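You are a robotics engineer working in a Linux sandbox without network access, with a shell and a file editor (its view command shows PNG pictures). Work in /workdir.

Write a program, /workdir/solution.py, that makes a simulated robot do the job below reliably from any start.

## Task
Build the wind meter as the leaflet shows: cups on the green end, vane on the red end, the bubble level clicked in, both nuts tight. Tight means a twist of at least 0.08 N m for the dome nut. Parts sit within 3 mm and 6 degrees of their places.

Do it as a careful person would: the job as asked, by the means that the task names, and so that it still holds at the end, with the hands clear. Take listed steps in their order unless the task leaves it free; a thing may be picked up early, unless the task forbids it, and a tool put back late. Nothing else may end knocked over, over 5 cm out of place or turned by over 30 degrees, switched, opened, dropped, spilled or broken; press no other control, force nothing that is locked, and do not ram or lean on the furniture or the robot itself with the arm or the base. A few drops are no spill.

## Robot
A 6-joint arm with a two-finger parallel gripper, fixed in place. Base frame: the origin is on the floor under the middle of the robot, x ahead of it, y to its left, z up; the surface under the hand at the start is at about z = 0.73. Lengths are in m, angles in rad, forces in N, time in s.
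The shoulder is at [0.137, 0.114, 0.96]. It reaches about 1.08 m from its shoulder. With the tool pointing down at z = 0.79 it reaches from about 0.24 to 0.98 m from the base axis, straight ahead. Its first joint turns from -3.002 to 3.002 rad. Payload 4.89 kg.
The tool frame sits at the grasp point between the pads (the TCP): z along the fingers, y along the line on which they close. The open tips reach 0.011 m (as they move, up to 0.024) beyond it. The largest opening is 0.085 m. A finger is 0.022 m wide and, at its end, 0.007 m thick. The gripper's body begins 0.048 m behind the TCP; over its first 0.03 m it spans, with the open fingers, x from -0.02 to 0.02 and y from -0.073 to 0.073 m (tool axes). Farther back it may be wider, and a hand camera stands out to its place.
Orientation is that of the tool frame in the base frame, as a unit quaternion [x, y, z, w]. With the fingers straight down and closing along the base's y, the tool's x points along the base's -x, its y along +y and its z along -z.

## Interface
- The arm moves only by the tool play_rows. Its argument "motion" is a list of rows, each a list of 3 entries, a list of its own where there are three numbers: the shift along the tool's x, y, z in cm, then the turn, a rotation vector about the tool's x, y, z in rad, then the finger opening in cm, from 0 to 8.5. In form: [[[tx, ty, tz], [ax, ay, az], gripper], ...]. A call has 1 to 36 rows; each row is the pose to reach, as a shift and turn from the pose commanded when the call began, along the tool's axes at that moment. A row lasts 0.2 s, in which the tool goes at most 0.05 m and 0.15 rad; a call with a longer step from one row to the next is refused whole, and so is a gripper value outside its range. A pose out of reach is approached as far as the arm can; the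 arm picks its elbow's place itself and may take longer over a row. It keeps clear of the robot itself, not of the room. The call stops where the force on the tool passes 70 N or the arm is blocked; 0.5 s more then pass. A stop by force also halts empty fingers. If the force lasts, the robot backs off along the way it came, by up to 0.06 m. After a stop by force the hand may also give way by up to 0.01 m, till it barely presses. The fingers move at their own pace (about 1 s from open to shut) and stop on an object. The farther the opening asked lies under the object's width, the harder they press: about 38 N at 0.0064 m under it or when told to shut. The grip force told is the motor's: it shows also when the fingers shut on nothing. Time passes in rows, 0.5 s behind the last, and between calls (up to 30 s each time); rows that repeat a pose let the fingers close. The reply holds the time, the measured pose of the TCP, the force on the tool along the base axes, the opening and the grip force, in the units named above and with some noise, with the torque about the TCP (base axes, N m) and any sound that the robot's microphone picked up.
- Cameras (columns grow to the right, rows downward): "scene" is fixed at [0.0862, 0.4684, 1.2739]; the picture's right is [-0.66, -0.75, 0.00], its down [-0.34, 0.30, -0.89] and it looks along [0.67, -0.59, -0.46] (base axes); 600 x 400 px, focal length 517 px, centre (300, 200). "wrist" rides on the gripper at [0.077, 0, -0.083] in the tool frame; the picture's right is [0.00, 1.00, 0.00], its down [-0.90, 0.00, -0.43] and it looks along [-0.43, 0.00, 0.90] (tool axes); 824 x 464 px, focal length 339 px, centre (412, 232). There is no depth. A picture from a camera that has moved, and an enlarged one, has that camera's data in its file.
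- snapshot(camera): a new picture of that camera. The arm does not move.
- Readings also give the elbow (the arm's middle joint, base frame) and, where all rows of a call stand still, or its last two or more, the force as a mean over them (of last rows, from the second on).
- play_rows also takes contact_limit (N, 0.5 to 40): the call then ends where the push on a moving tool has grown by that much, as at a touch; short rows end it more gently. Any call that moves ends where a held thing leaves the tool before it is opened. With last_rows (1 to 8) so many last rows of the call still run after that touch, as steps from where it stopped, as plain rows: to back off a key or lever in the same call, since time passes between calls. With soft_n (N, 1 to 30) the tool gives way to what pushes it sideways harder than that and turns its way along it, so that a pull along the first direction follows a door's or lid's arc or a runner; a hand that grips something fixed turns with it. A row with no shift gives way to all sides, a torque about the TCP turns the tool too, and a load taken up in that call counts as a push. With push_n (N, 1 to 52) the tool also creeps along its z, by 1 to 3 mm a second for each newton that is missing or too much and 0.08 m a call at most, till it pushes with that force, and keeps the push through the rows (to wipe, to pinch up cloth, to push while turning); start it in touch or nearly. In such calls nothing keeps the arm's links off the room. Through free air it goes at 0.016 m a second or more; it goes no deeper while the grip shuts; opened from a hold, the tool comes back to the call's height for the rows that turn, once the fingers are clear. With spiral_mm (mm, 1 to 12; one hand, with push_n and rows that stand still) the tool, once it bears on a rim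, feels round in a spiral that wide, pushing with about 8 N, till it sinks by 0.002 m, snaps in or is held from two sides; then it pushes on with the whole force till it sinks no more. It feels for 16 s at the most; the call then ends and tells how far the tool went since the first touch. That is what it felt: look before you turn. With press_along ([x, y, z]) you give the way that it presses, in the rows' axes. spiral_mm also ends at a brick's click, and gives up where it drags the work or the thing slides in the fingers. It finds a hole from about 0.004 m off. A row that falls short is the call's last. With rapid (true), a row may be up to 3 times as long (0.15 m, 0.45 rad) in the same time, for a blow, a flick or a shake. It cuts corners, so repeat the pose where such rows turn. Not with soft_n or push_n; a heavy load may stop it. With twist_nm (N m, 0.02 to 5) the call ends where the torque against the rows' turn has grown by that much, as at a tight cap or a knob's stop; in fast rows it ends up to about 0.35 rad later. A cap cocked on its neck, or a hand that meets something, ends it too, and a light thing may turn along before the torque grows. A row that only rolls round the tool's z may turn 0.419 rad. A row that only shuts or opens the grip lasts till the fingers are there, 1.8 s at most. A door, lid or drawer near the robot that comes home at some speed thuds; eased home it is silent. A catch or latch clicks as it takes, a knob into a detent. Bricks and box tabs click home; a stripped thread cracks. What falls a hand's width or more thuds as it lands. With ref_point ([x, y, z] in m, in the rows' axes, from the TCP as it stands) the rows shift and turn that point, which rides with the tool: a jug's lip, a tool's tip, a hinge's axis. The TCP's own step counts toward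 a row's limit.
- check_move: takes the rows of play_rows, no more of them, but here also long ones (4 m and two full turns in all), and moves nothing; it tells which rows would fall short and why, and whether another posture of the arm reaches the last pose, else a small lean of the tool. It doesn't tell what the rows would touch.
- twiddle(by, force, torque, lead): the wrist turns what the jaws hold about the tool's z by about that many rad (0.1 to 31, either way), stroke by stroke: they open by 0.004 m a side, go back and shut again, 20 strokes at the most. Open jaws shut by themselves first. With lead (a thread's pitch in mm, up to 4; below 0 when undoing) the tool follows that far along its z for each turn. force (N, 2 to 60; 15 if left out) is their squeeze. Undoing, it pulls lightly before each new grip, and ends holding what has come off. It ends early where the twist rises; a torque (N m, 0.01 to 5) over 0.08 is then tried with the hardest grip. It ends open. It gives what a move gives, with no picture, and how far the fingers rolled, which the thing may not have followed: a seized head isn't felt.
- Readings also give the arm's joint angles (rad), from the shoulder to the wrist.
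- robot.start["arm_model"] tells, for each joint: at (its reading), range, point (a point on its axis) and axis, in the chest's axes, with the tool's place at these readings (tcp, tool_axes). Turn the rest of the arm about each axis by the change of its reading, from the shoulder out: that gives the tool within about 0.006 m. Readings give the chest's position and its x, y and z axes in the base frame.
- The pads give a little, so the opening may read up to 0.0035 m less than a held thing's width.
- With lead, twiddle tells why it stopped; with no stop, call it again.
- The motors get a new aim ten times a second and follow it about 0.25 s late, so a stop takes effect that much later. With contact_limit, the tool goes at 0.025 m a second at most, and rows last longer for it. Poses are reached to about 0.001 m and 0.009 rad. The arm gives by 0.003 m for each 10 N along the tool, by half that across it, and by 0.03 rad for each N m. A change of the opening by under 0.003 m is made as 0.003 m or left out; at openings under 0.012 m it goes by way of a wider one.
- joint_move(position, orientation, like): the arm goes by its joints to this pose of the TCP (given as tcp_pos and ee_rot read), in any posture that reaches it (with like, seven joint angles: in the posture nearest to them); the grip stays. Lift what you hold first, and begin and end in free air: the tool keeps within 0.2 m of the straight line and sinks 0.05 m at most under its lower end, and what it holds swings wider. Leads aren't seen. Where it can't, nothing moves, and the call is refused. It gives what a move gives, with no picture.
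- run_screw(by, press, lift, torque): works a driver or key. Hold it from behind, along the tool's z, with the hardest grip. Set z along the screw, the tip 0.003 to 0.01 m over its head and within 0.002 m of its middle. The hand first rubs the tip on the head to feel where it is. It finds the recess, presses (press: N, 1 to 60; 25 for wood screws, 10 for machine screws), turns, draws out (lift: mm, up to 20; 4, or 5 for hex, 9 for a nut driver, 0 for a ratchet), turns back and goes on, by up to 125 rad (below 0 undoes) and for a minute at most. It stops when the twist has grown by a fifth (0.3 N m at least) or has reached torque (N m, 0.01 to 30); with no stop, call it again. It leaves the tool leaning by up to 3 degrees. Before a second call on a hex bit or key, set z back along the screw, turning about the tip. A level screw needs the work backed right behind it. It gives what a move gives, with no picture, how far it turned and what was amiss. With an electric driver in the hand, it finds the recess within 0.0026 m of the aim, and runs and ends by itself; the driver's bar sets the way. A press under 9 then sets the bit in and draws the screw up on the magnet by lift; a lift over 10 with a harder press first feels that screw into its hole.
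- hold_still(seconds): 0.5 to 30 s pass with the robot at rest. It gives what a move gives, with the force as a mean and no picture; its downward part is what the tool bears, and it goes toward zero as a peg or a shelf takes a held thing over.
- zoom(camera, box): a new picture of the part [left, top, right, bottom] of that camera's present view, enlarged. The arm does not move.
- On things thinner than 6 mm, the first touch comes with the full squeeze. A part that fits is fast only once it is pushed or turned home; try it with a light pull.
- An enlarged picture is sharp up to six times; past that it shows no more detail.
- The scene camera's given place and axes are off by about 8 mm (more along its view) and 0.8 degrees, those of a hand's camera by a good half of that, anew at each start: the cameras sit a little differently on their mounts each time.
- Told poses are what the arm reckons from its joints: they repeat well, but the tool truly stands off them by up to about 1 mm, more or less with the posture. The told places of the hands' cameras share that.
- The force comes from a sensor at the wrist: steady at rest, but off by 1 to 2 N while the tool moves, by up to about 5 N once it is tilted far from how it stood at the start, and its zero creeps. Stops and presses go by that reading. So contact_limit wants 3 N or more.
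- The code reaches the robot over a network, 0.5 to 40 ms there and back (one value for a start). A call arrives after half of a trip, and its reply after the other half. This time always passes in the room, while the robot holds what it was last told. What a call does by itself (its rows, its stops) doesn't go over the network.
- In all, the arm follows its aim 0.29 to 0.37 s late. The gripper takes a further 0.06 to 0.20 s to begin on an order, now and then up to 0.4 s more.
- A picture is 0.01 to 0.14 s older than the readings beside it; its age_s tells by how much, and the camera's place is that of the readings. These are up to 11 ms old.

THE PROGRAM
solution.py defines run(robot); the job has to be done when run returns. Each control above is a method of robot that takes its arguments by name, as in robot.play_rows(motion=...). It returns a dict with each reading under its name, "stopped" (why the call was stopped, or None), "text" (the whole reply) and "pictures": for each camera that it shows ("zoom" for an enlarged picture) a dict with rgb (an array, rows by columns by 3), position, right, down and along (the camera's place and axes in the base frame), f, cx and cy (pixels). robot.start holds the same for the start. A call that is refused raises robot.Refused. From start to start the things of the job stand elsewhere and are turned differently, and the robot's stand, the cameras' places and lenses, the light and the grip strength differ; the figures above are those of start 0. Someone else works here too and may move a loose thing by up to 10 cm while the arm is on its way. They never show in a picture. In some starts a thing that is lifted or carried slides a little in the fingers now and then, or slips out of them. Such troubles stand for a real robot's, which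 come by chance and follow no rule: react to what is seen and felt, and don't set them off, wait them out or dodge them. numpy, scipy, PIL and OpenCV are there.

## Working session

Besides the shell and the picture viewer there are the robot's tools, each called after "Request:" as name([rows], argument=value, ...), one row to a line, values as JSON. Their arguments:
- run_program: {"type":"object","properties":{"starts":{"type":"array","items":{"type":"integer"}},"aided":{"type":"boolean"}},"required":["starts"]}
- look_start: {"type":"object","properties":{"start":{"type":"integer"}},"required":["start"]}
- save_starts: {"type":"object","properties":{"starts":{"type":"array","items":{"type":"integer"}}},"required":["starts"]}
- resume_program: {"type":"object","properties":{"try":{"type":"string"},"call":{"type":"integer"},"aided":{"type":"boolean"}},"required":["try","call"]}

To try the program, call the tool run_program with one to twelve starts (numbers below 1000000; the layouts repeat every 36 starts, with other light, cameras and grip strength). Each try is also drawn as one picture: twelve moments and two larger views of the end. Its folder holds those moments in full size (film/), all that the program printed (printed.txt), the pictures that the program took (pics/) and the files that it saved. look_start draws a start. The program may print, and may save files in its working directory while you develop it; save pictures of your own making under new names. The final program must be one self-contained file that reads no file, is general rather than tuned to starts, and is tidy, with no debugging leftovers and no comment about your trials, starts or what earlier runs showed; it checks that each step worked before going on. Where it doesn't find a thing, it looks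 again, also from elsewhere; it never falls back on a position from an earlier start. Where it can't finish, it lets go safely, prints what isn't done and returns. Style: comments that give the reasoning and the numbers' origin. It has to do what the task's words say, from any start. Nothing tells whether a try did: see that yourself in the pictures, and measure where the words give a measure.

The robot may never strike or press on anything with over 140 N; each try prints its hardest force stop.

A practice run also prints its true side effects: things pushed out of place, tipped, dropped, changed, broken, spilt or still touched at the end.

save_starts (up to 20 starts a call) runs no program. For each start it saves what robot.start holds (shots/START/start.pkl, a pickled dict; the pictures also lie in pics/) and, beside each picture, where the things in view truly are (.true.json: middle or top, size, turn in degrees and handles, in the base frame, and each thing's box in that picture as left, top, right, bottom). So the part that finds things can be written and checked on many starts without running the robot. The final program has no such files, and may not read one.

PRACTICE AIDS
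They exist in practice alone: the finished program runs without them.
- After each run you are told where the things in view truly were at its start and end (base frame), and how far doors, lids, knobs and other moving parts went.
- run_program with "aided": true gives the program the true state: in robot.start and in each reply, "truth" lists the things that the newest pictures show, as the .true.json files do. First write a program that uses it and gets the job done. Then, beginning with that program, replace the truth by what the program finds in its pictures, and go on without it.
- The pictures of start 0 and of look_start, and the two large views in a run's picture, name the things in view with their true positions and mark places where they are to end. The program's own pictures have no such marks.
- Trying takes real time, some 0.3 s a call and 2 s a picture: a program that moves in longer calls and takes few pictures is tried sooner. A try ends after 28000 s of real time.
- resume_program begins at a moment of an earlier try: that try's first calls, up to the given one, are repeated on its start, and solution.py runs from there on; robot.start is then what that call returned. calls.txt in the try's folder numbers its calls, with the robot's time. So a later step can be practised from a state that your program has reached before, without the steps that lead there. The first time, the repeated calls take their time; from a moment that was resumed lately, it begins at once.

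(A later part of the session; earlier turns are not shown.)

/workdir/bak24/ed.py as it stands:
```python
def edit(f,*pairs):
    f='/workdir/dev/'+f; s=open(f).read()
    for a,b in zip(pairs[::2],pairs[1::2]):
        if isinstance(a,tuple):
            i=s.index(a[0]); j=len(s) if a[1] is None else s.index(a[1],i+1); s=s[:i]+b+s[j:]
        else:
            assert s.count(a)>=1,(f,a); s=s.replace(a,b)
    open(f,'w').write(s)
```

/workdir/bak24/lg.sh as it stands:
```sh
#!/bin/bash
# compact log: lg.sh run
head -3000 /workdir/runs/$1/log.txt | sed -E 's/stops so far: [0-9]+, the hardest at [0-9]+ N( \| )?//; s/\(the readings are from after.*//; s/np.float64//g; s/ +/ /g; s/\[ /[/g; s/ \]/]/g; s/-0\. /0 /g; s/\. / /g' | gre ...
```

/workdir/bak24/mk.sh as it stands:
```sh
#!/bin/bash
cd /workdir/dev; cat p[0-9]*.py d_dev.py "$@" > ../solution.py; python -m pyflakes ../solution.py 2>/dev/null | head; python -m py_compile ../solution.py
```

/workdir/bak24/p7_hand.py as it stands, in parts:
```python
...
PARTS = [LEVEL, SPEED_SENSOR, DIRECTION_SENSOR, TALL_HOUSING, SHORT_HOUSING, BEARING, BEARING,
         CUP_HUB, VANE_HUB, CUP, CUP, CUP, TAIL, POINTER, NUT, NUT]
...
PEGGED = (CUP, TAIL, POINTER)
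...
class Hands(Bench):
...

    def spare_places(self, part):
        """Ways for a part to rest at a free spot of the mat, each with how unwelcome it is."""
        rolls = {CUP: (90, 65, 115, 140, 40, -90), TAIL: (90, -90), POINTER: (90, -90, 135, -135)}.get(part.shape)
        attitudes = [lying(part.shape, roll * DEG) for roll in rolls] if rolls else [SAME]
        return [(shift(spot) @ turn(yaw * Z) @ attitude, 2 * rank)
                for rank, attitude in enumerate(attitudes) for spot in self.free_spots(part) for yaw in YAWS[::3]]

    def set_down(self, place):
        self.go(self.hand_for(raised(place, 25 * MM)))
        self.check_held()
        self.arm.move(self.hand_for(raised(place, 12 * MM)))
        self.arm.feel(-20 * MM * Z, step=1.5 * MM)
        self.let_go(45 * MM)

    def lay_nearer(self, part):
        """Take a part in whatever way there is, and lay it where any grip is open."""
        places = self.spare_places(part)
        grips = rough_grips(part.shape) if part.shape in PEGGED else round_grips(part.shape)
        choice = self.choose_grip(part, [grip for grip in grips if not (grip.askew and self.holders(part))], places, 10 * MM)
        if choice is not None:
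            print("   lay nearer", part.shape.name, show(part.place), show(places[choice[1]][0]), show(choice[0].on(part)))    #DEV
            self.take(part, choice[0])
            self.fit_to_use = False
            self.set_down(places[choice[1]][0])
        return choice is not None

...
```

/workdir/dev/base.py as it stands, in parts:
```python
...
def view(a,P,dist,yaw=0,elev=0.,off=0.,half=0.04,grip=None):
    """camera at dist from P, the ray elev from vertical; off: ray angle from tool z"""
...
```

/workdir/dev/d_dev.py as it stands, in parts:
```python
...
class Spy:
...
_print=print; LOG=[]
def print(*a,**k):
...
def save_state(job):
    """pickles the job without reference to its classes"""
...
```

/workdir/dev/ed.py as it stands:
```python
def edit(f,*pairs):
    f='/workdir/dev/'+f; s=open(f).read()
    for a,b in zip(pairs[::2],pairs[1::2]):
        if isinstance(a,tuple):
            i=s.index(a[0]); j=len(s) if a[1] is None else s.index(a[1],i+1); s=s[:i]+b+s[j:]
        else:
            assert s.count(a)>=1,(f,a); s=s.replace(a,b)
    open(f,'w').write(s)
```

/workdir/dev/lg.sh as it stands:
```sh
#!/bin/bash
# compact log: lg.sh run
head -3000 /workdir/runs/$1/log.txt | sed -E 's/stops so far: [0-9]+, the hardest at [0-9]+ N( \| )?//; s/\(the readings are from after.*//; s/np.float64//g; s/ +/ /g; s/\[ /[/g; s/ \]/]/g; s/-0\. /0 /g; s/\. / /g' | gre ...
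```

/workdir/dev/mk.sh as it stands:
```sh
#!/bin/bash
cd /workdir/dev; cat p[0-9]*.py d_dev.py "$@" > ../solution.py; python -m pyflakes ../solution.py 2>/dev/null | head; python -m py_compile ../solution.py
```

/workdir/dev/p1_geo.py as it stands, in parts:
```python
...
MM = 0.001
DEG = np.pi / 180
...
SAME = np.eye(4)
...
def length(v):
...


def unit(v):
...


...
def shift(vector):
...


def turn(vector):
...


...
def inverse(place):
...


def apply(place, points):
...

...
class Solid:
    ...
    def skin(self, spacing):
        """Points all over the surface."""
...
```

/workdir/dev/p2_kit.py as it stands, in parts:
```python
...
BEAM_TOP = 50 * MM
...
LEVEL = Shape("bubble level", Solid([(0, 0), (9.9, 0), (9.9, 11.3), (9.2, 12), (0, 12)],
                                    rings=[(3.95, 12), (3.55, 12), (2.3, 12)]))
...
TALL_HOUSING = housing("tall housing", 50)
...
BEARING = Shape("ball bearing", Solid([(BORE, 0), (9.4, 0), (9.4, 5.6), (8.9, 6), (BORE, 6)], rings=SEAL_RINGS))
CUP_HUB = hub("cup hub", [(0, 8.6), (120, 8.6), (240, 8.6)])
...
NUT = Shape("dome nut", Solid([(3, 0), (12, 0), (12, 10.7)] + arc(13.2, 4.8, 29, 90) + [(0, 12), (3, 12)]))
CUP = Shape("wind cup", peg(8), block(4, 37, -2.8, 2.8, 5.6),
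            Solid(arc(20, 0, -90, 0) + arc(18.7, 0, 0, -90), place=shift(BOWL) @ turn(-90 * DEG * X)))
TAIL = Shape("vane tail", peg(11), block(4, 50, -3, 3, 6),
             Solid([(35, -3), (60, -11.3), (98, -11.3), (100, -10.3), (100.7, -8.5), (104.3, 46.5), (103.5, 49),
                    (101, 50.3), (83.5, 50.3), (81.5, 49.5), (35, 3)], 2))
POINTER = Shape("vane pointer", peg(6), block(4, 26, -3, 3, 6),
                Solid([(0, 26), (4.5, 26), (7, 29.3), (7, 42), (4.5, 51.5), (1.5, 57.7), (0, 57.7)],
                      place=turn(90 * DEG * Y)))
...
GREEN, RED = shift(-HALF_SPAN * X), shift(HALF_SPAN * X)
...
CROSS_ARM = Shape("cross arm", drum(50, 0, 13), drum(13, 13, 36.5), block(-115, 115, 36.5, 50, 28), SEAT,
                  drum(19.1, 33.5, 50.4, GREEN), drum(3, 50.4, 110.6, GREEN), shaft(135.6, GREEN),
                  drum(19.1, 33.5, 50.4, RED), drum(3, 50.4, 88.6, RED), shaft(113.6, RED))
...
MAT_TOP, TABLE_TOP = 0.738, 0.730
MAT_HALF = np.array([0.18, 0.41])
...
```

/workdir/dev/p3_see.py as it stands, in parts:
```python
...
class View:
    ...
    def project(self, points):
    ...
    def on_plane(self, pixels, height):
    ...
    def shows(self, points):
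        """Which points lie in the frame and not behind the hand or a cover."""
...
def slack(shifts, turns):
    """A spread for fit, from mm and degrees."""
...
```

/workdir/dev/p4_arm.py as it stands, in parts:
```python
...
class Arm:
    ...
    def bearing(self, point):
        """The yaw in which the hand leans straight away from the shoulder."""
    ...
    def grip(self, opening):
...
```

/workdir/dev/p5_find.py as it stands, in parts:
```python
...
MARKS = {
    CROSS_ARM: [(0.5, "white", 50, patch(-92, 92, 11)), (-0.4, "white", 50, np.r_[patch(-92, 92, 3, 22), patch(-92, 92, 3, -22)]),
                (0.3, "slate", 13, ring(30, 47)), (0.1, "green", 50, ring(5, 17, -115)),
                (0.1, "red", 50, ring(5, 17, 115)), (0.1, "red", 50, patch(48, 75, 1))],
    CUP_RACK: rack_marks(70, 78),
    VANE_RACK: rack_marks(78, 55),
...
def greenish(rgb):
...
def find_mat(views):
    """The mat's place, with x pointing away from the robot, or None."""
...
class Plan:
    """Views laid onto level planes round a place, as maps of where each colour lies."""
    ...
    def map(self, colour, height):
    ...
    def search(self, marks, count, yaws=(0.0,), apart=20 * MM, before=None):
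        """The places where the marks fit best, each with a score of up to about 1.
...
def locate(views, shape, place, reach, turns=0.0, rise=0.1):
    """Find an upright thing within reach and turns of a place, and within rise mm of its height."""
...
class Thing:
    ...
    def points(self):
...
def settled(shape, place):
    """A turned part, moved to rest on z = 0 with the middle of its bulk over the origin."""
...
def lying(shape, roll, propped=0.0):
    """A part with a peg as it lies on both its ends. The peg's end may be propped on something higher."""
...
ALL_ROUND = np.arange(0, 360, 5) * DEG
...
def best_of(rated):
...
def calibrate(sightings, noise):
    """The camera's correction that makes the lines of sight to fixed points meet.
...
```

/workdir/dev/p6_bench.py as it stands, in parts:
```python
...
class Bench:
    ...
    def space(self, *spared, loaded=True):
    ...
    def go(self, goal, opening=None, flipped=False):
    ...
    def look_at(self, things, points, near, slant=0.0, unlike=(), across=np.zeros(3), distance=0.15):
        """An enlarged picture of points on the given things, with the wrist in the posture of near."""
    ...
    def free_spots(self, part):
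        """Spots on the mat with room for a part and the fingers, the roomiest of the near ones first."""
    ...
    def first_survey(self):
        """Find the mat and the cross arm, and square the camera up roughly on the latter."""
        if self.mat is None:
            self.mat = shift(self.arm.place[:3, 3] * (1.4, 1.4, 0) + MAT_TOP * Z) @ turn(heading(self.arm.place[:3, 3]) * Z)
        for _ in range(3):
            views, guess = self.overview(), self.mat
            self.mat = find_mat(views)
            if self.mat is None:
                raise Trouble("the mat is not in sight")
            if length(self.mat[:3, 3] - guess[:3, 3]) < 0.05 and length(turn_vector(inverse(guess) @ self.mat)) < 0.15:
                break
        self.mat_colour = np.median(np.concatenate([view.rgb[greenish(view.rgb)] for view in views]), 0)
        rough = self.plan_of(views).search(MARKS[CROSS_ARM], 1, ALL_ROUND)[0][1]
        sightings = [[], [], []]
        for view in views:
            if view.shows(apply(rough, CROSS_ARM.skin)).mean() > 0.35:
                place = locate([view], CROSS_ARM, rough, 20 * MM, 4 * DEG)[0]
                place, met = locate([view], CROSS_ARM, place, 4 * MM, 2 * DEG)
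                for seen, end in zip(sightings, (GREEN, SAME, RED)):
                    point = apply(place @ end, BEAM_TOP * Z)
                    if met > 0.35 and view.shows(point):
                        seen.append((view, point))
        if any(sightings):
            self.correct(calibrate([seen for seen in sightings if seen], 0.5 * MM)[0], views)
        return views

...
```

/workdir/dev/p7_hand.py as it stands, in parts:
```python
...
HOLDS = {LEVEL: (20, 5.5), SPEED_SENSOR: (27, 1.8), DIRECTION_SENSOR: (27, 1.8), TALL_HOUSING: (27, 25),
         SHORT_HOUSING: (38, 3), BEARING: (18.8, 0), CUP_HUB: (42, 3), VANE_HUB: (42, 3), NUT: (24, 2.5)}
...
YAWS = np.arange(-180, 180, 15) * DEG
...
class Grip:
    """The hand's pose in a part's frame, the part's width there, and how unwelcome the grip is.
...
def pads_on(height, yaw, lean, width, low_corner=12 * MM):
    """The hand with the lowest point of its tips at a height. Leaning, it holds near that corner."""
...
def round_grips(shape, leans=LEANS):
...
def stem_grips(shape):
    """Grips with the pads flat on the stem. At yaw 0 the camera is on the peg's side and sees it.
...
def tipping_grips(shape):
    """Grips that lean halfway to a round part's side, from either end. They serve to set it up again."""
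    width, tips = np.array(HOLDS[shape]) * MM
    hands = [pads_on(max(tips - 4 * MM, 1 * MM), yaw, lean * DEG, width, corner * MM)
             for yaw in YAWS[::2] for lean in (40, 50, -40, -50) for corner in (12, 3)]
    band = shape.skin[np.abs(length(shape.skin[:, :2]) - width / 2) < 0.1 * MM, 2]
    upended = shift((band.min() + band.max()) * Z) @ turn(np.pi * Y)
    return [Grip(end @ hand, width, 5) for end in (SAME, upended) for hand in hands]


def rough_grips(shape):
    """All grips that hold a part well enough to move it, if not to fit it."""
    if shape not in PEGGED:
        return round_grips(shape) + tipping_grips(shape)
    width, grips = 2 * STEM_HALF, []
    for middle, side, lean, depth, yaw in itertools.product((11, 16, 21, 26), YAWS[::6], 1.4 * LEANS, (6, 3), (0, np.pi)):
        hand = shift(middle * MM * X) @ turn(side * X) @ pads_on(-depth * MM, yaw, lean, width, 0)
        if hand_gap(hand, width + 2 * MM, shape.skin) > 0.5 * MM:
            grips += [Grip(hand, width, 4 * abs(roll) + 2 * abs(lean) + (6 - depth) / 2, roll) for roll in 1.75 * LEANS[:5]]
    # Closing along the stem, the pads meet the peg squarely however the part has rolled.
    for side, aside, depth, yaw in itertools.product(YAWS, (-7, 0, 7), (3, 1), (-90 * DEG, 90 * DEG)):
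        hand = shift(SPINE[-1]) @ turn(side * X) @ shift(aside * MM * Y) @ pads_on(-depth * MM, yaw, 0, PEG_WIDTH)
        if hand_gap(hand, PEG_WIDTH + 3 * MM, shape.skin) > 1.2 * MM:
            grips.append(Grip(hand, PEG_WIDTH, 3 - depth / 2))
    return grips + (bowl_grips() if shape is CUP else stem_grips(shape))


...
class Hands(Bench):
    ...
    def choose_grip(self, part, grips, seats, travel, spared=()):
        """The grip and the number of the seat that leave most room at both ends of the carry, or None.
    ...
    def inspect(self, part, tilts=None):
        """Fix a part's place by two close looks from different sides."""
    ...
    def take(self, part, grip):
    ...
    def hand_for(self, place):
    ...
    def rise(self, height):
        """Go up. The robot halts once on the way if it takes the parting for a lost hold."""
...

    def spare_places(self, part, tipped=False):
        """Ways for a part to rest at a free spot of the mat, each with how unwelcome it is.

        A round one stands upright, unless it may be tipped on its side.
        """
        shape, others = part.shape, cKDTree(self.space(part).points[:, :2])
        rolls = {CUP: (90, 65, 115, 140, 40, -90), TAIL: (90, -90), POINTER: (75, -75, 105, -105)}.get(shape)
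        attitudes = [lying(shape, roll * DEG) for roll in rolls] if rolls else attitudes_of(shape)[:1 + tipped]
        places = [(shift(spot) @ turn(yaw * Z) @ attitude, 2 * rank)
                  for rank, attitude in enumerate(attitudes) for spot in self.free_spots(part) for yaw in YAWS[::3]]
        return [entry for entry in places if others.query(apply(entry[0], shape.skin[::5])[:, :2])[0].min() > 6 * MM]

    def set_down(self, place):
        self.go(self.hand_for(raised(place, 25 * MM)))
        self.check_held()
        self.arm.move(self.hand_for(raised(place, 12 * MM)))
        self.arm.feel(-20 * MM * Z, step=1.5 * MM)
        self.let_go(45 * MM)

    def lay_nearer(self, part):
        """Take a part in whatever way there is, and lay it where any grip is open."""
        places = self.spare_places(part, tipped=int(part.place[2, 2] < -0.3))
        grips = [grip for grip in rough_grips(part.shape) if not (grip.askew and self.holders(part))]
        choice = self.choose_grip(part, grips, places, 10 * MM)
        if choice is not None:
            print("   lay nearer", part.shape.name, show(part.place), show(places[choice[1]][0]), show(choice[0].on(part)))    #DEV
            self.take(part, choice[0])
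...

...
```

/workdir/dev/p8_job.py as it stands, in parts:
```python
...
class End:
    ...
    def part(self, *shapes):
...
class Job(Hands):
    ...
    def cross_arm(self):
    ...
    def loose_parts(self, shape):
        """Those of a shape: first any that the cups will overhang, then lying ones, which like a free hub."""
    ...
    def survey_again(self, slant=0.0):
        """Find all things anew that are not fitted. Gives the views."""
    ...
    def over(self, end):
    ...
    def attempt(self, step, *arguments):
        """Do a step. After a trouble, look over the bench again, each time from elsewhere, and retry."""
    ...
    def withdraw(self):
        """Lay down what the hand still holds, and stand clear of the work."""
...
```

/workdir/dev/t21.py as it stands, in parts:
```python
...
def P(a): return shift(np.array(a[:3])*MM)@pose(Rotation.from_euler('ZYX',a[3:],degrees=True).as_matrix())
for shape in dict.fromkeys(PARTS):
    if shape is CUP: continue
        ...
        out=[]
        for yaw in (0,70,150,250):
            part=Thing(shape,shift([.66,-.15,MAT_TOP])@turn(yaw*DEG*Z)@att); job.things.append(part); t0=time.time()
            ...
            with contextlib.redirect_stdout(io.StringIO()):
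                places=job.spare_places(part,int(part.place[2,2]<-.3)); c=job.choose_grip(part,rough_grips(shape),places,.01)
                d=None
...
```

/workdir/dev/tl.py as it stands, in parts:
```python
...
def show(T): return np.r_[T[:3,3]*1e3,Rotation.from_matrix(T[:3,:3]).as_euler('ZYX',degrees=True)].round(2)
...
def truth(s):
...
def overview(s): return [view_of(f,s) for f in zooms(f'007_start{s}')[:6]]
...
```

View /workdir/pics/m.png

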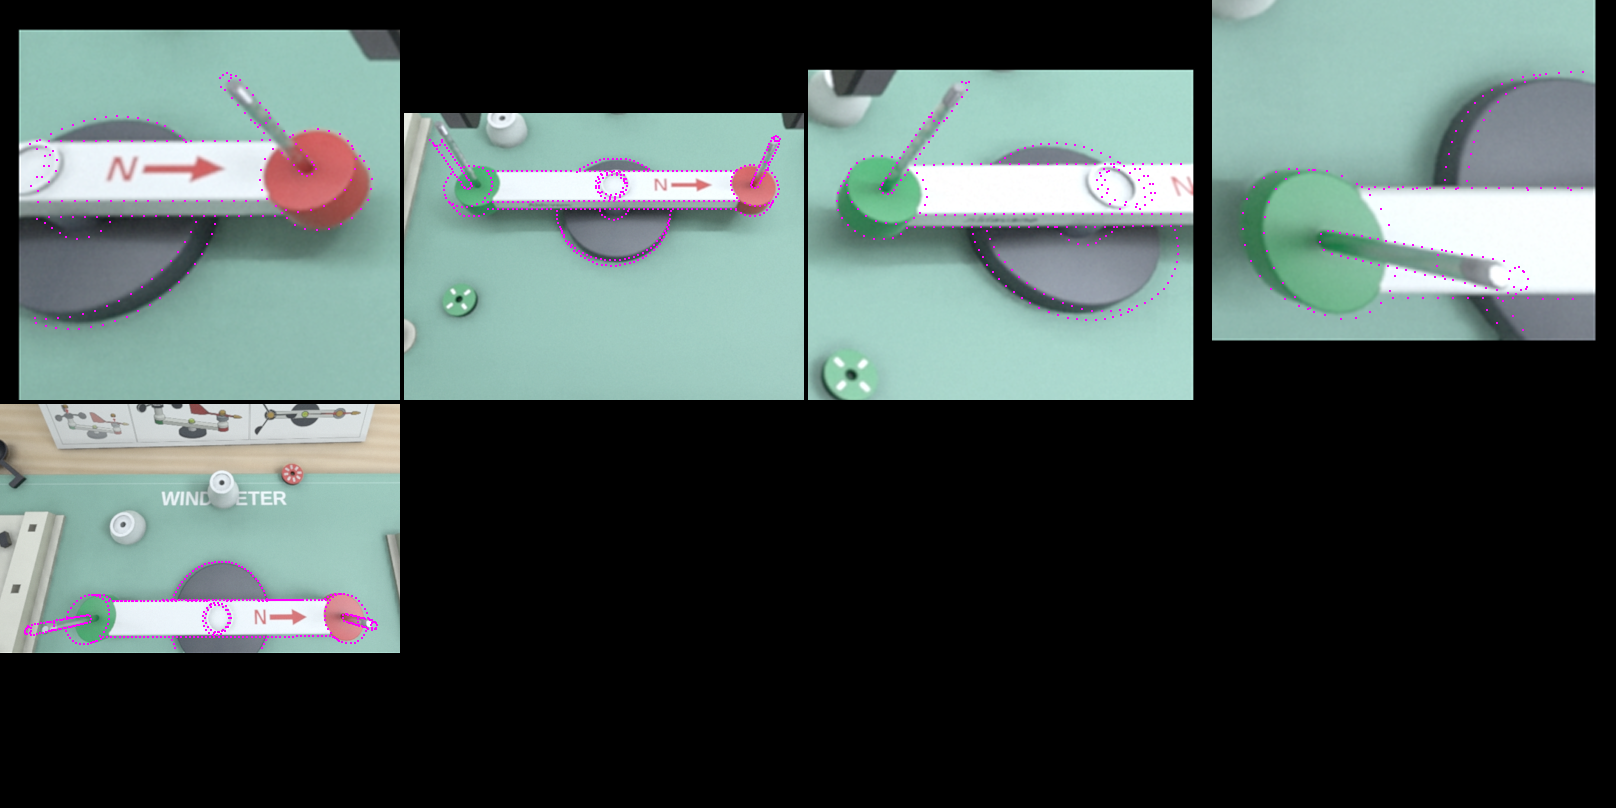

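```bash
cd /workdir/dev; cat > t22.py <<'E'
exec(open('/workdir/dev/tl.py').read())
for s in map(int,sys.argv[1:]):
    vs=overview(s); mat=find_mat(vs); mc=np.median(np.concatenate([v.rgb[greenish(v.rgb)] for v in vs]),0)
    plan=Plan(vs,mat,MAT_HALF+.11,mc); tr=[t for t in truth(s) if 'cross' in t['name']][0]
    T=plan.search(MARKS[CROSS_ARM],1,ALL_ROUND)[0][1]; S=[[],[],[]]; ms=[]; t0=time.time()
    for v in vs:
        if v.shows(apply(T,CROSS_ARM.skin)).mean()>.35:
            P=locate([v],CROSS_ARM,T,20*MM,4*DEG)[0]
            P,met=best_of(search([v],CROSS_ARM,shift(far*unit(P[:3,3]-v.eye))@P,slack([4,4,6],[.6,.6,1])) for far in np.array([-14,0,14])*MM); ms.append((round(float(met),2),round(float(P[2,3]*1e3-738))))
            for k,p in enumerate(apply(P,[(-.115,0,.05),(0,0,.05),(.115,0,.05)])):
                if met>.35 and v.shows(p): S[k].append((v,v.on_plane(v.project(p),.788)))
    cor,res=calibrate([x for x in S if x],.5*MM)
    for v in vs: v.camera=v.told@cor
    P,met=locate([v for v in vs if v.shows(apply(T,CROSS_ARM.skin)).mean()>.35],CROSS_ARM,T,20*MM,4*DEG)
    print('==',s,ms,show(cor),round(res*1e3,2),round(met,2),(P[:2,3]-tr['centre'][:2])*1e3,round(time.time()-t0))
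E
(python t22.py 16 1 3 4 5 > /tmp/a.txt &  python t22.py 6 7 8 9 12 > /tmp/b.txt; wait); cat /tmp/a.txt /tmp/b.txt; grep -H "  calibration \[" /workdir/runs/0{1,2}*/log.txt | cut -c15-120
```

```text
== 16 [(0.8, -12), (0.75, -14), (0.77, -17), (0.76, -17), (0.76, -14)] [  0.03   0.99 -15.79  -0.1   -0.41   0.09] 0.11 0.73 [5.0988 0.8702] 13
== 1 [(0.86, -1), (0.76, 1), (0.78, 0), (0.86, 1)] [ 0.12 -0.33  0.91 -0.2   0.32 -0.2 ] 0.08 0.78 [ 0.4434 -3.3839] 11
== 3 [(0.8, 0), (0.81, 0), (0.77, -3), (0.78, -3), (0.77, 0)] [-0.05  0.57 -0.23 -0.1  -0.23  0.05] 0.1 0.75 [3.9845 3.4704] 13
== 4 [(0.81, -3), (0.77, -3), (0.8, -1), (0.82, -2), (0.88, -3)] [-0.69 -0.96 -3.16  0.17  0.12  0.08] 0.33 0.69 [-3.1425 -2.6862] 14
== 5 [(0.81, -7), (0.78, -6), (0.8, -6), (0.78, -7), (0.83, -6)] [-0.55  0.75 -6.48  0.23 -0.07  0.04] 0.11 0.79 [ 0.583  -0.8578] 14
== 6 [(0.83, 4), (0.79, 4), (0.83, 6), (0.79, 5), (0.79, 4)] [ 0.05 -0.3   4.65 -0.33  0.23 -0.14] 0.06 0.79 [-0.532   0.8275] 14
== 7 [(0.79, 2), (0.77, 3), (0.8, 4), (0.81, 3)] [-0.   -0.27  3.4   0.22  0.14 -0.08] 0.09 0.79 [ 2.2263 -0.4026] 10
== 8 [(0.82, 6), (0.78, 4), (0.81, 2), (0.79, -2), (0.8, 2)] [ 0.05 -0.26  2.33 -0.21 -0.19  0.37] 0.07 0.77 [3.1552 7.9209] 13
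== 9 [(0.79, 0), (0.79, 3), (0.83, 4), (0.81, 5)] [ 0.12  0.28  4.53  0.45 -0.07 -0.44] 0.1 0.78 [-0.9332  1.6675] 11
== 12 [(0.78, 0), (0.8, 0), (0.89, 3), (0.73, 1), (0.77, 0)] [ 0.05 -0.7   0.13  0.14  0.16  0.03] 0.1 0.76 [0.6515 4.098 ] 13
011_start0/log.txt:   calibration [-2.4 -1.3 -0.5  0.6  0.1 -0.9] 0.08
011_start16/log.txt:   calibration [ -0.7  -2.8 -18.   -0.1  -0.4   0.2] 0.07
012_start0/log.txt:   calibration [-2.4 -1.2 -0.4  0.6  0.1 -0.8] 0.07
012_start8/log.txt:   calibration [-5.9 -0.1  1.1 -0.2 -0.2  0.6] 0.06
013_start0/log.txt:   calibration [-2.5 -1.3 -0.4  0.6  0.1 -0.9] 0.06
013_start8/log.txt:   calibration [-5.9 -0.   1.1 -0.2 -0.2  0.6] 0.06
016_start0/log.txt:   calibration [-2.3 -1.3 -0.4  0.6  0.1 -0.9] 0.06
016_start17/log.txt:   calibration [-5.1  2.7 -1.4 -0.2 -0.3  0. ] 0.07
017_start0/log.txt:   calibration [-2.4 -1.2 -0.4  0.6  0.1 -0.9] 0.07
017_start17/log.txt:   calibration [-5.1  2.6 -1.3 -0.2 -0.3 -0. ] 0.06
017_start8/log.txt:   calibration [-5.8 -0.2  0.9 -0.3 -0.2  0.5] 0.08
022_start0/log.txt:   calibration [-2.5 -1.2 -0.5  0.6  0.1 -0.9] 0.06
022_start3/log.txt:   calibration [-2.3 -1.3 -2.4 -0.2 -0.   0.2] 0.03
022_start6/log.txt:   calibration [ 0.2 -0.4  4.2 -0.3  0.2 -0.2] 0.06
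022_start8/log.txt:   calibration [-5.9  0.   1.2 -0.2 -0.2  0.6] 0.06
```

```bash
cd /workdir/dev; python - <<'E'
exec(open('ed.py').read())
edit('p6_bench.py',
('''                place, met = locate([view], CROSS_ARM, place, 4 * MM''','''        if any(sightings)'''),
'''                # The camera may sit up to 20 mm off along its view, so the distance is left open.
                place, met = best_of(search([view], CROSS_ARM, shift(farther * MM * unit(place[:3, 3] - view.eye)) @ place,
                                            slack([4, 4, 6], [0.6, 0.6, 1])) for farther in (-14, 0, 14))
                for seen, end in zip(sightings, (GREEN, SAME, RED)):
                    point = apply(place @ end, BEAM_TOP * Z)
                    if met > 0.5 and view.shows(point):
                        seen.append((view, view.on_plane(view.project(point), MAT_TOP + BEAM_TOP)))
''')
edit('p7_hand.py',
('''    """Grips that lean halfway''','def rough_grips'),
'''    """Grips that lean halfway to a round part's side, from either end, or come from that side.

    They serve to set it up again, by a quarter turn at a time.
    """
    width, tips = np.array(HOLDS[shape]) * MM
    band = shape.skin[np.abs(length(shape.skin[:, :2]) - width / 2) < 0.1 * MM, 2]
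    middle = shift((band.min() + band.max()) / 2 * Z)
    hands = [pads_on(max(tips - 4 * MM, 1 * MM), yaw, lean * DEG, width, corner * MM)
             for yaw in YAWS[::2] for lean in (40, 50, -40, -50) for corner in (12, 3)]
    hands += [middle @ turn(np.pi * Y) @ inverse(middle) @ hand for hand in hands]
    hands += [middle @ turn(side * Y) @ pads_on(-4 * MM, yaw, 0, width) for side in (-90 * DEG, 90 * DEG) for yaw in (0, np.pi)]
    return [Grip(hand, width, 5) for hand in hands]


''',
('    def spare_places','    def set_down'),
'''    def spare_places(self, part):
        """Ways for a part to rest at a free spot of the mat, each with how unwelcome it is.

        A round one stands upright or else lies with its top toward the robot, which can then set it up.
        """
        shape, others = part.shape, cKDTree(self.space(part).points[:, :2])
        if shape in PEGGED:
            rolls = {CUP: (90, 65, 115, 140, 40, -90), TAIL: (90, -90), POINTER: (75, -75, 105, -105)}[shape]
            rests = [(yaw, lying(shape, roll * DEG), 2 * rank) for rank, roll in enumerate(rolls) for yaw in YAWS[::3]]
        else:
            rests = [(yaw, SAME, 0) for yaw in YAWS[::3]]
            rests += [(yaw, settled(shape, turn(-90 * DEG * Y) @ turn(spin * Z)), 10) for yaw in YAWS[9:16:3] for spin in YAWS[::6]]
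        places = [(shift(spot) @ turn((self.arm.bearing(spot) + yaw) * Z) @ attitude, cost)
                  for spot in self.free_spots(part) for yaw, attitude, cost in rests]
        return [entry for entry in places if others.query(apply(entry[0], shape.skin[::5])[:, :2])[0].min() > 6 * MM]

''',
"self.spare_places(part, tipped=int(part.place[2, 2] < -0.3))","self.spare_places(part)")
edit('t21.py',"job.spare_places(part,int(part.place[2,2]<-.3))","job.spare_places(part)","in dict.fromkeys(PARTS):","in (LEVEL,TALL_HOUSING,CUP_HUB,NUT):","(0,70,150,250)","(0,70,150)")
E
timeout 500 python t21.py 2>/dev/null
```

```text
bubble level 0 [(1.0, None, 0.2), (1.0, None, 0.2), (1.0, None, 0.1)]
bubble level 1 [(0.0, None, 1.9), (1.0, None, 0.6), (1.0, None, 0.3)]
bubble level 2 [(0.0, None, 7.1), (0.0, None, 7.3), (0.0, None, 6.0)]
tall housing 0 [(1.0, None, 0.2), (1.0, None, 0.2), (1.0, None, 0.1)]
tall housing 1 [(1.0, None, 0.5), (1.0, None, 0.2), (1.0, None, 0.1)]
tall housing 2 [(None, None, 0.6), (None, None, 0.6), (None, None, 0.6)]
cup hub 0 [(1.0, None, 0.2), (1.0, None, 0.1), (1.0, None, 0.1)]
cup hub 1 [(1.0, None, 1.7), (1.0, None, 0.2), (1.0, None, 0.1)]
cup hub 2 [(0.0, None, 9.4), (0.0, None, 7.6), (0.0, None, 3.3)]
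dome nut 0 [(1.0, None, 0.2), (1.0, None, 0.1), (1.0, None, 0.1)]
dome nut 1 [(0.0, None, 2.0), (1.0, None, 0.6), (1.0, None, 0.2)]
dome nut 2 [(0.0, None, 12.1), (0.0, None, 9.1), (0.0, None, 4.0)]
```

```bash
cd /workdir/dev; cat > e8.py <<'E'

def drop(job,shape,height,tilt):
    part=job.loose_parts(shape)[0]; job.inspect(part); spot=job.free_spots(part)[0]
    seats=[(shift(spot+height*MM*Z)@turn(yaw*Z)@turn(tilt*DEG*Y)@shift(-shape.middle),0) for yaw in YAWS[::2]]
    choice=job.choose_grip(part,stem_grips(shape) if shape in PEGGED else round_grips(shape),seats,10*MM)
    if not choice: print('no drop',shape.name); return
    job.take(part,choice[0]); job.go(job.hand_for(seats[choice[1]][0])); print('DROP',shape.name,show(seats[choice[1]][0]))
    job.held=None; job.arm.loaded=False; job.arm.grip(job.arm.width+25*MM); job.rise(40*MM); job.survey_again()
def run(robot):
    spy=Spy(robot); job=Job(spy); job.k=0
    steps=job.steps()
    try:
        while job.k<len(steps):
            print('##',job.k,steps[job.k][0],'call',spy.n,'t',spy.clock,'wall',round(time.monotonic()-T0)); job.arm.told=''; save_state(job)
            job.attempt(*steps[job.k][1:]); job.k+=1
            if job.k==2:
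                for a in ([(TALL_HOUSING,45,65),(NUT,40,70),(BEARING,90,0)] if job.mat[1,3]>.3 else [(TAIL,110,0),(POINTER,100,0)]):
                    try: drop(job,*a)
                    except Trouble as e: print('drop failed',e)
        print('## done call',spy.n,'t',spy.clock); job.arm.told=''; save_state(job)
        job.look_at([job.cross_arm]+job.fitted,job.cross_arm.points,job.over(job.green),50*DEG,distance=.3)
    except Trouble as e: print('GAVE UP',e); _print('GAVE UP',job.k,e)
    except Cap: _print('CAP'); return
    except Exception: print(traceback.format_exc()); _print('CRASH'); return
    try: job.withdraw()
    except Exception: print(traceback.format_exc())
MAXTROUBLE=12; MAXWALL=4800
E
./mk.sh e8.py; timeout 550 python t15.py 8 6 2>&1 | tail -20
```

```text
/workdir/dev/p7_hand.py:356: UserWarning: Gimbal lock detected. Setting third angle to zero since it is not possible to uniquely determine all angles.
  choice = self.choose_grip(part, grips, places, 10 * MM)
== 8 [0, 28, 114]
   lay nearer wind cup [765.87 121.25 750.   100.21  -2.6   28.44] [602.48 246.67 747.99  11.57  -7.49  65.  ] [ 747.51  180.26  768.73 -130.82    1.67 -153.51]
   turned -90.0 0.042 [0 0 0] None []
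   turned 25.960903192794508 0.042 [0 0 0] None []
== calls 597 pics 154 t 758 cpu 38
== 6 [68, 95, 83]
   lay nearer wind cup [335.64 707.52 749.42  56.37  -7.88  94.55] [447.49 340.81 742.78 122.41 -12.66  90.  ] [322.04 712.54 773.64 146.99  -4.51 172.1 ]
   lay nearer wind cup [277.44 620.64 739.34  79.42 -15.82  83.14] [392.5  398.28 742.78 -61.1  -12.66  90.  ] [ 281.77  672.48  773.18  -59.77   -8.02 -163.94]
   turned -90.0 0.042 [0 0 0] None []
   lay nearer wind cup [391.44 876.7  737.66 -50.8   -5.07  68.42] [ 465.84  377.11  742.78 -151.1   -12.66   90.  ] [432.85 830.85 760.56 -83.68  15.05 162.24]
   turned -119.99999999999999 0.042 [0 0 0] None []
   turned 25.834352669896216 0.042 [0 0 0] None []
== calls 659 pics 170 t 871 cpu 55
```

Request:
run_program(starts=[8,6])

```text
start 8: the program ran to its end; ended at 689 s after 382 calls; force stops 0; side effects: wd cup hub is still touched; picture: runs/026_start8/film.png
truly, at the start (base frame, m): cross arm on its foot middle [0.835, -0.056, 0.806], turned -99.0 degrees; speed sensor middle [0.967, -0.015, 0.742], turned 33.0 degrees; tall housing middle [0.671, 0.004, 0.763], turned 28.0 degrees; ball bearing middle [0.703, 0.105, 0.752], turned -90.0 degrees; cup hub middle [0.646, 0.219, 0.749], turned -26.0 degrees; wind cup middle [0.874, 0.279, 0.744], turned -40.0 degrees; wind cup middle [0.85, 0.176, 0.764], turned 90.0 degrees; wind cup middle [0.76, 0.15, 0.752], turned 100.0 degrees; direction sensor middle [0.689, -0.099, 0.742], turned -100.0 degrees; short housing middle [0.956, -0.348, 0.752], turned 55.0 degrees; ball bearing middle [0.703, -0.255, 0.752], turned -90.0 degrees; vane hub middle [0.64, -0.174, 0.749], turned -133.0 degrees; vane tail middle [0.806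, -0.34, 0.783], turned -90.0 degrees; vane pointer middle [0.881, -0.317, 0.761], turned -90.0 degrees; dome nut middle [0.685, 0.157, 0.747], turned -120.0 degrees; dome nut middle [0.642, -0.065, 0.747], turned 158.0 degrees
truly, at the end (base frame, m): cross arm on its foot middle [0.833, -0.057, 0.806], turned -97.0 degrees; tall housing middle [0.848, 0.058, 0.814], turned 44.0 degrees; ball bearing middle [0.847, 0.058, 0.839], turned -86.0 degrees; cup hub middle [0.819, -0.171, 0.834], turned -56.0 degrees; wind cup middle [0.874, 0.279, 0.744], turned -40.0 degrees; wind cup middle [0.85, 0.176, 0.764], turned 90.0 degrees; wind cup middle [0.76, 0.15, 0.751], turned 101.0 degrees; short housing middle [0.819, -0.171, 0.806], turned 57.0 degrees; vane hub middle [0.682, -0.167, 0.749], turned -121.0 degrees; vane tail middle [0.73, -0.426, 0.742], turned -94.0 degrees; vane pointer middle [0.654, -0.406, 0.744], turned -87.0 degrees; dome nut middle [0.685, 0.157, 0.747], turned -120.0 degrees; dome nut middle [0.642, -0.065, 0.747], turned 158.0 degrees; bubble level middle [0.833, -0.057, 0.797], turned 41.0 degrees; green kit board middle [0.798, -0.075, 0.734], turned -90.0 degrees; vane holder middle [0.843, -0.318, 0.75], turned -90.0 degrees
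GAVE UP 8 there is no free way for the arm

start 6: the program ran to its end; ended at 945 s after 493 calls; force stops 0; side effects: wd cup hub is still touched; picture: runs/026_start6/film.png
truly, at the start (base frame, m): cross arm on its foot middle [0.49, 0.525, 0.806], turned -45.0 degrees; speed sensor middle [0.529, 0.662, 0.742], turned 17.0 degrees; tall housing middle [0.151, 0.625, 0.763], turned 78.0 degrees; ball bearing middle [0.281, 0.571, 0.752], turned -45.0 degrees; cup hub middle [0.211, 0.542, 0.749], turned -14.0 degrees; wind cup middle [0.417, 0.848, 0.738], turned -55.0 degrees; wind cup middle [0.36, 0.74, 0.751], turned 57.0 degrees; wind cup middle [0.289, 0.66, 0.75], turned 79.0 degrees; direction sensor middle [0.43, 0.325, 0.742], turned 19.0 degrees; short housing middle [0.759, 0.438, 0.752], turned 93.0 degrees; ball bearing middle [0.536, 0.317, 0.752], turned -45.0 degrees; vane hub middle [0.69, 0.515, 0.749], turned 16.0 degrees; vane tail middle [0.669, 0.329, 0.783], turned -45.0 degrees; vane pointer middle [0.705, 0.399, 0.761], turned -45.0 degrees; dome nut middle [0.294, 0.45, 0.747], turned -159.0 degrees; dome nut middle [0.628, 0.189, 0.747], turned 41.0 degrees
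truly, at the end (base frame, m): cross arm on its foot middle [0.487, 0.521, 0.807], turned -44.0 degrees; tall housing middle [0.403, 0.601, 0.814], turned 18.0 degrees; cup hub middle [0.57, 0.443, 0.836], turned -44.0 degrees; wind cup middle [0.417, 0.848, 0.737], turned -55.0 degrees; wind cup middle [0.36, 0.74, 0.751], turned 57.0 degrees; wind cup middle [0.289, 0.661, 0.749], turned 79.0 degrees; short housing middle [0.57, 0.442, 0.806], turned 109.0 degrees; ball bearing middle [0.403, 0.601, 0.839], turned -10.0 degrees; vane hub middle [0.422, 0.351, 0.749], turned 28.0 degrees; vane tail middle [0.669, 0.329, 0.783], turned -45.0 degrees; vane pointer middle [0.705, 0.399, 0.761], turned -45.0 degrees; dome nut middle [0.299, 0.605, 0.747], turned 83.0 degrees; dome nut middle [0.628, 0.189, 0.747], turned 41.0 degrees; bubble level middle [0.487, 0.521, 0.797], turned -52.0 degrees; vane holder middle [0.68, 0.371, 0.75], turned -45.0 degrees; green kit board middle [0.476, 0.511, 0.734], turned -45.0 degrees
GAVE UP 8 there is no free way for the arm
```

```bash
cd /workdir/dev; ./lg.sh 026_start8 190 | grep -v "push\|eased" | cut -c1-190 | tail -75
```

```text
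 [194 play_rows] stopped in row 8: CONTACT
 lowered [0.8 -0.2 0.4 0.2 -0.2 -0.2] [1.3 0 3.]
## 7 press the green end's bearing on call 196 t 436.8 wall 432
 seen ball bearing 0.91 [703.7 106.4 748.6 0 0 0.] moved [-0.7 0.2 -0.4 0 0 0.]
 grip 9.5 [0 0 24.2 180 0 180.] 8
 took 18.8 [-0.1 0.69 0.12] [-0.4 -0.7 0 -0.1 0 -0.1]
 gripped 0.89 [0.1 -0.1 0 0 0 0.]
 tip 0.95 [854.1 59.2 873.8] moved [0.07 -0.18 0.02]
 in hand 0.96 [0 0 -0.1 0 -0.1 -0.] 0.96 [0 0 -0.1 0 -0.6 -0.] 18.8
 [212 play_rows] stopped in row 7: CONTACT
 bearing 0.89 [0 -0.1 36.3 0 0 0.]
 seen vane hub 0.68 [641.2 -172.5 737.8 -132.5 0 0.] moved [0.3 -0.4 -0.2 -0.1 0 0.]
 grip 9.5 [0 0 40.9 -75 0 180.] 1
 took 14.5 [0.57 0.01 0.49] [-0.6 -0.1 0.3 0 -0.1 -0.1]
 gripped 0.48 [0 -0.2 0 0 0 -0.]
 tip 0.97 [854.5 59.1 873.8] moved [0.45 -0.16 0.01]
 in hand 0.51 [0 0 -0.1 0 -0.1 0.] 0.66 [0 0 -0.4 0 -2.3 0.] 14.5
 [237 play_rows] stopped in row 7: CONTACT
 lowered [0.3 0.2 0 0 0.1 0.4] [1 0.9 0.6]
 stroke False 6.000000000000001 [0.16 -0.34 5.1]
 stroke False 6.000000000000001 [-0.05 -0.11 1.24]
 stroke False 6.000000000000001 [0.13 -0.21 -2.37]
 stroke True 0.0 [0.23 -0.11 -7.17]
 tip 0.97 [854.2 57.4 873.9] moved [-0.77 -1.34 0.02]
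 bearing 0.71 [-0.2 0.1 0.8 0 0 0.]
## 8 press the red end's bearing on call 293 t 566.7 wall 835
 in hand 0.45 [0 0.1 0 0 0 -0.] 0.59 [0 0.1 -0.5 0 -2.4 -0.] 13.9
 [297 play_rows] stopped in row 11: CONTACT
 seen ball bearing 0.93 [704.3 -253.7 748.9 0 0 0.] moved [-0.7 0.1 -0.1 0 0 0.]
 grip 9.5 [0 0 24.2 150 0 -180.] 9
 took 18.8 [-0.07 0.67 1.] [-0.4 0.6 -0.1 -0.1 -0.1 -0.]
 gripped 0.9 [0.5 0.7 0 0 0 -0.]
 tip 0.97 [817.2 -169.6 851.5] moved [-0.89 -1.75 0.03]
 in hand 0.95 [0 0 0 0 -0.1 0.] 0.95 [0 0 0 0 -0.4 0.] 18.8
 [315 play_rows] stopped in row 7: CONTACT
 bearing 0.91 [0.4 0.2 36.8 0 0 -0.]
 seen cup hub 0.79 [646.4 220.3 738.1 -26.3 0 0.] moved [-0.5 -0.5 0.1 0.1 0 0.]
 grip 9.5 [0 0 40.9 -150 0 180.] 5
 took 14.5 [0.6 0.3 0.] [0.3 0.1 0.2 0 -0.3 -0.1]
 gripped 0.61 [0.2 0.1 -0.2 -0.2 0 0.]
 tip 0.97 [817.8 -169.6 851.4] moved [0.59 0 -0.09]
 in hand 0.68 [0 0 0.1 0 -0.2 -0.] 0.69 [-0.1 0 0.2 0 -0.4 -0.] 14.5
 [341 play_rows] stopped in row 8: CONTACT
 lowered [0.3 0.2 -0.5 0.2 -0.1 0.2] [0.3 0.4 1.1]
 stroke False 6.000000000000001 [0.35 -0.13 5.09]
 stroke False 6.000000000000001 [0.75 -0.56 -1.2]
 stroke True 0.0 [1.85 0.14 -7.8]
 [382 play_rows] stopped in row 4: CONTACT
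 CAUGHT [-0.7 0.2 -3.]
Trouble: there is no free way for the arm
Trouble: there is no free way for the arm
Trouble: there is no free way for the arm
Trouble: there is no free way for the arm
Trouble: there is no free way for the arm
Trouble: there is no free way for the arm
GAVE UP there is no free way for the arm
Traceback (most recent call last):
 File "solution.py", line 2561, in run
 try: job.withdraw()
 ~~~~~~~~~~~~^^
 File "solution.py", line 2431, in withdraw
 self.put_aside()
 ~~~~~~~~~~~~~~^^
 File "solution.py", line 2427, in put_aside
 self.set_down(places[self.choose_seat([place for place, _ in places], 10 * MM, [cost for _, cost in places])][0])
 ~~~~~~~~~~~~~^^^^^^^^^^^^^^^^^^^^^^^^^^^^^^^^^^^^^^^^^^^^^^^^^^^^^^^^^^^^^^^^^^^^^^^^^^^^^^^^^^^^^^^^^^^^^^^^^^^^
 File "solution.py", line 1712, in set_down
 self.go(self.hand_for(raised(place, 25 * MM)))
 ~~~~~~~^^^^^^^^^^^^^^^^^^^^^^^^^^^^^^^^^^^^^^^
 File "solution.py", line 1200, in go
 path = self.route(goal, arm.width if self.held else opening)
 File "solution.py", line 1193, in route
 raise Trouble("there is no free way for the arm")
<run_path>.Trouble: there is no free way for the arm
```

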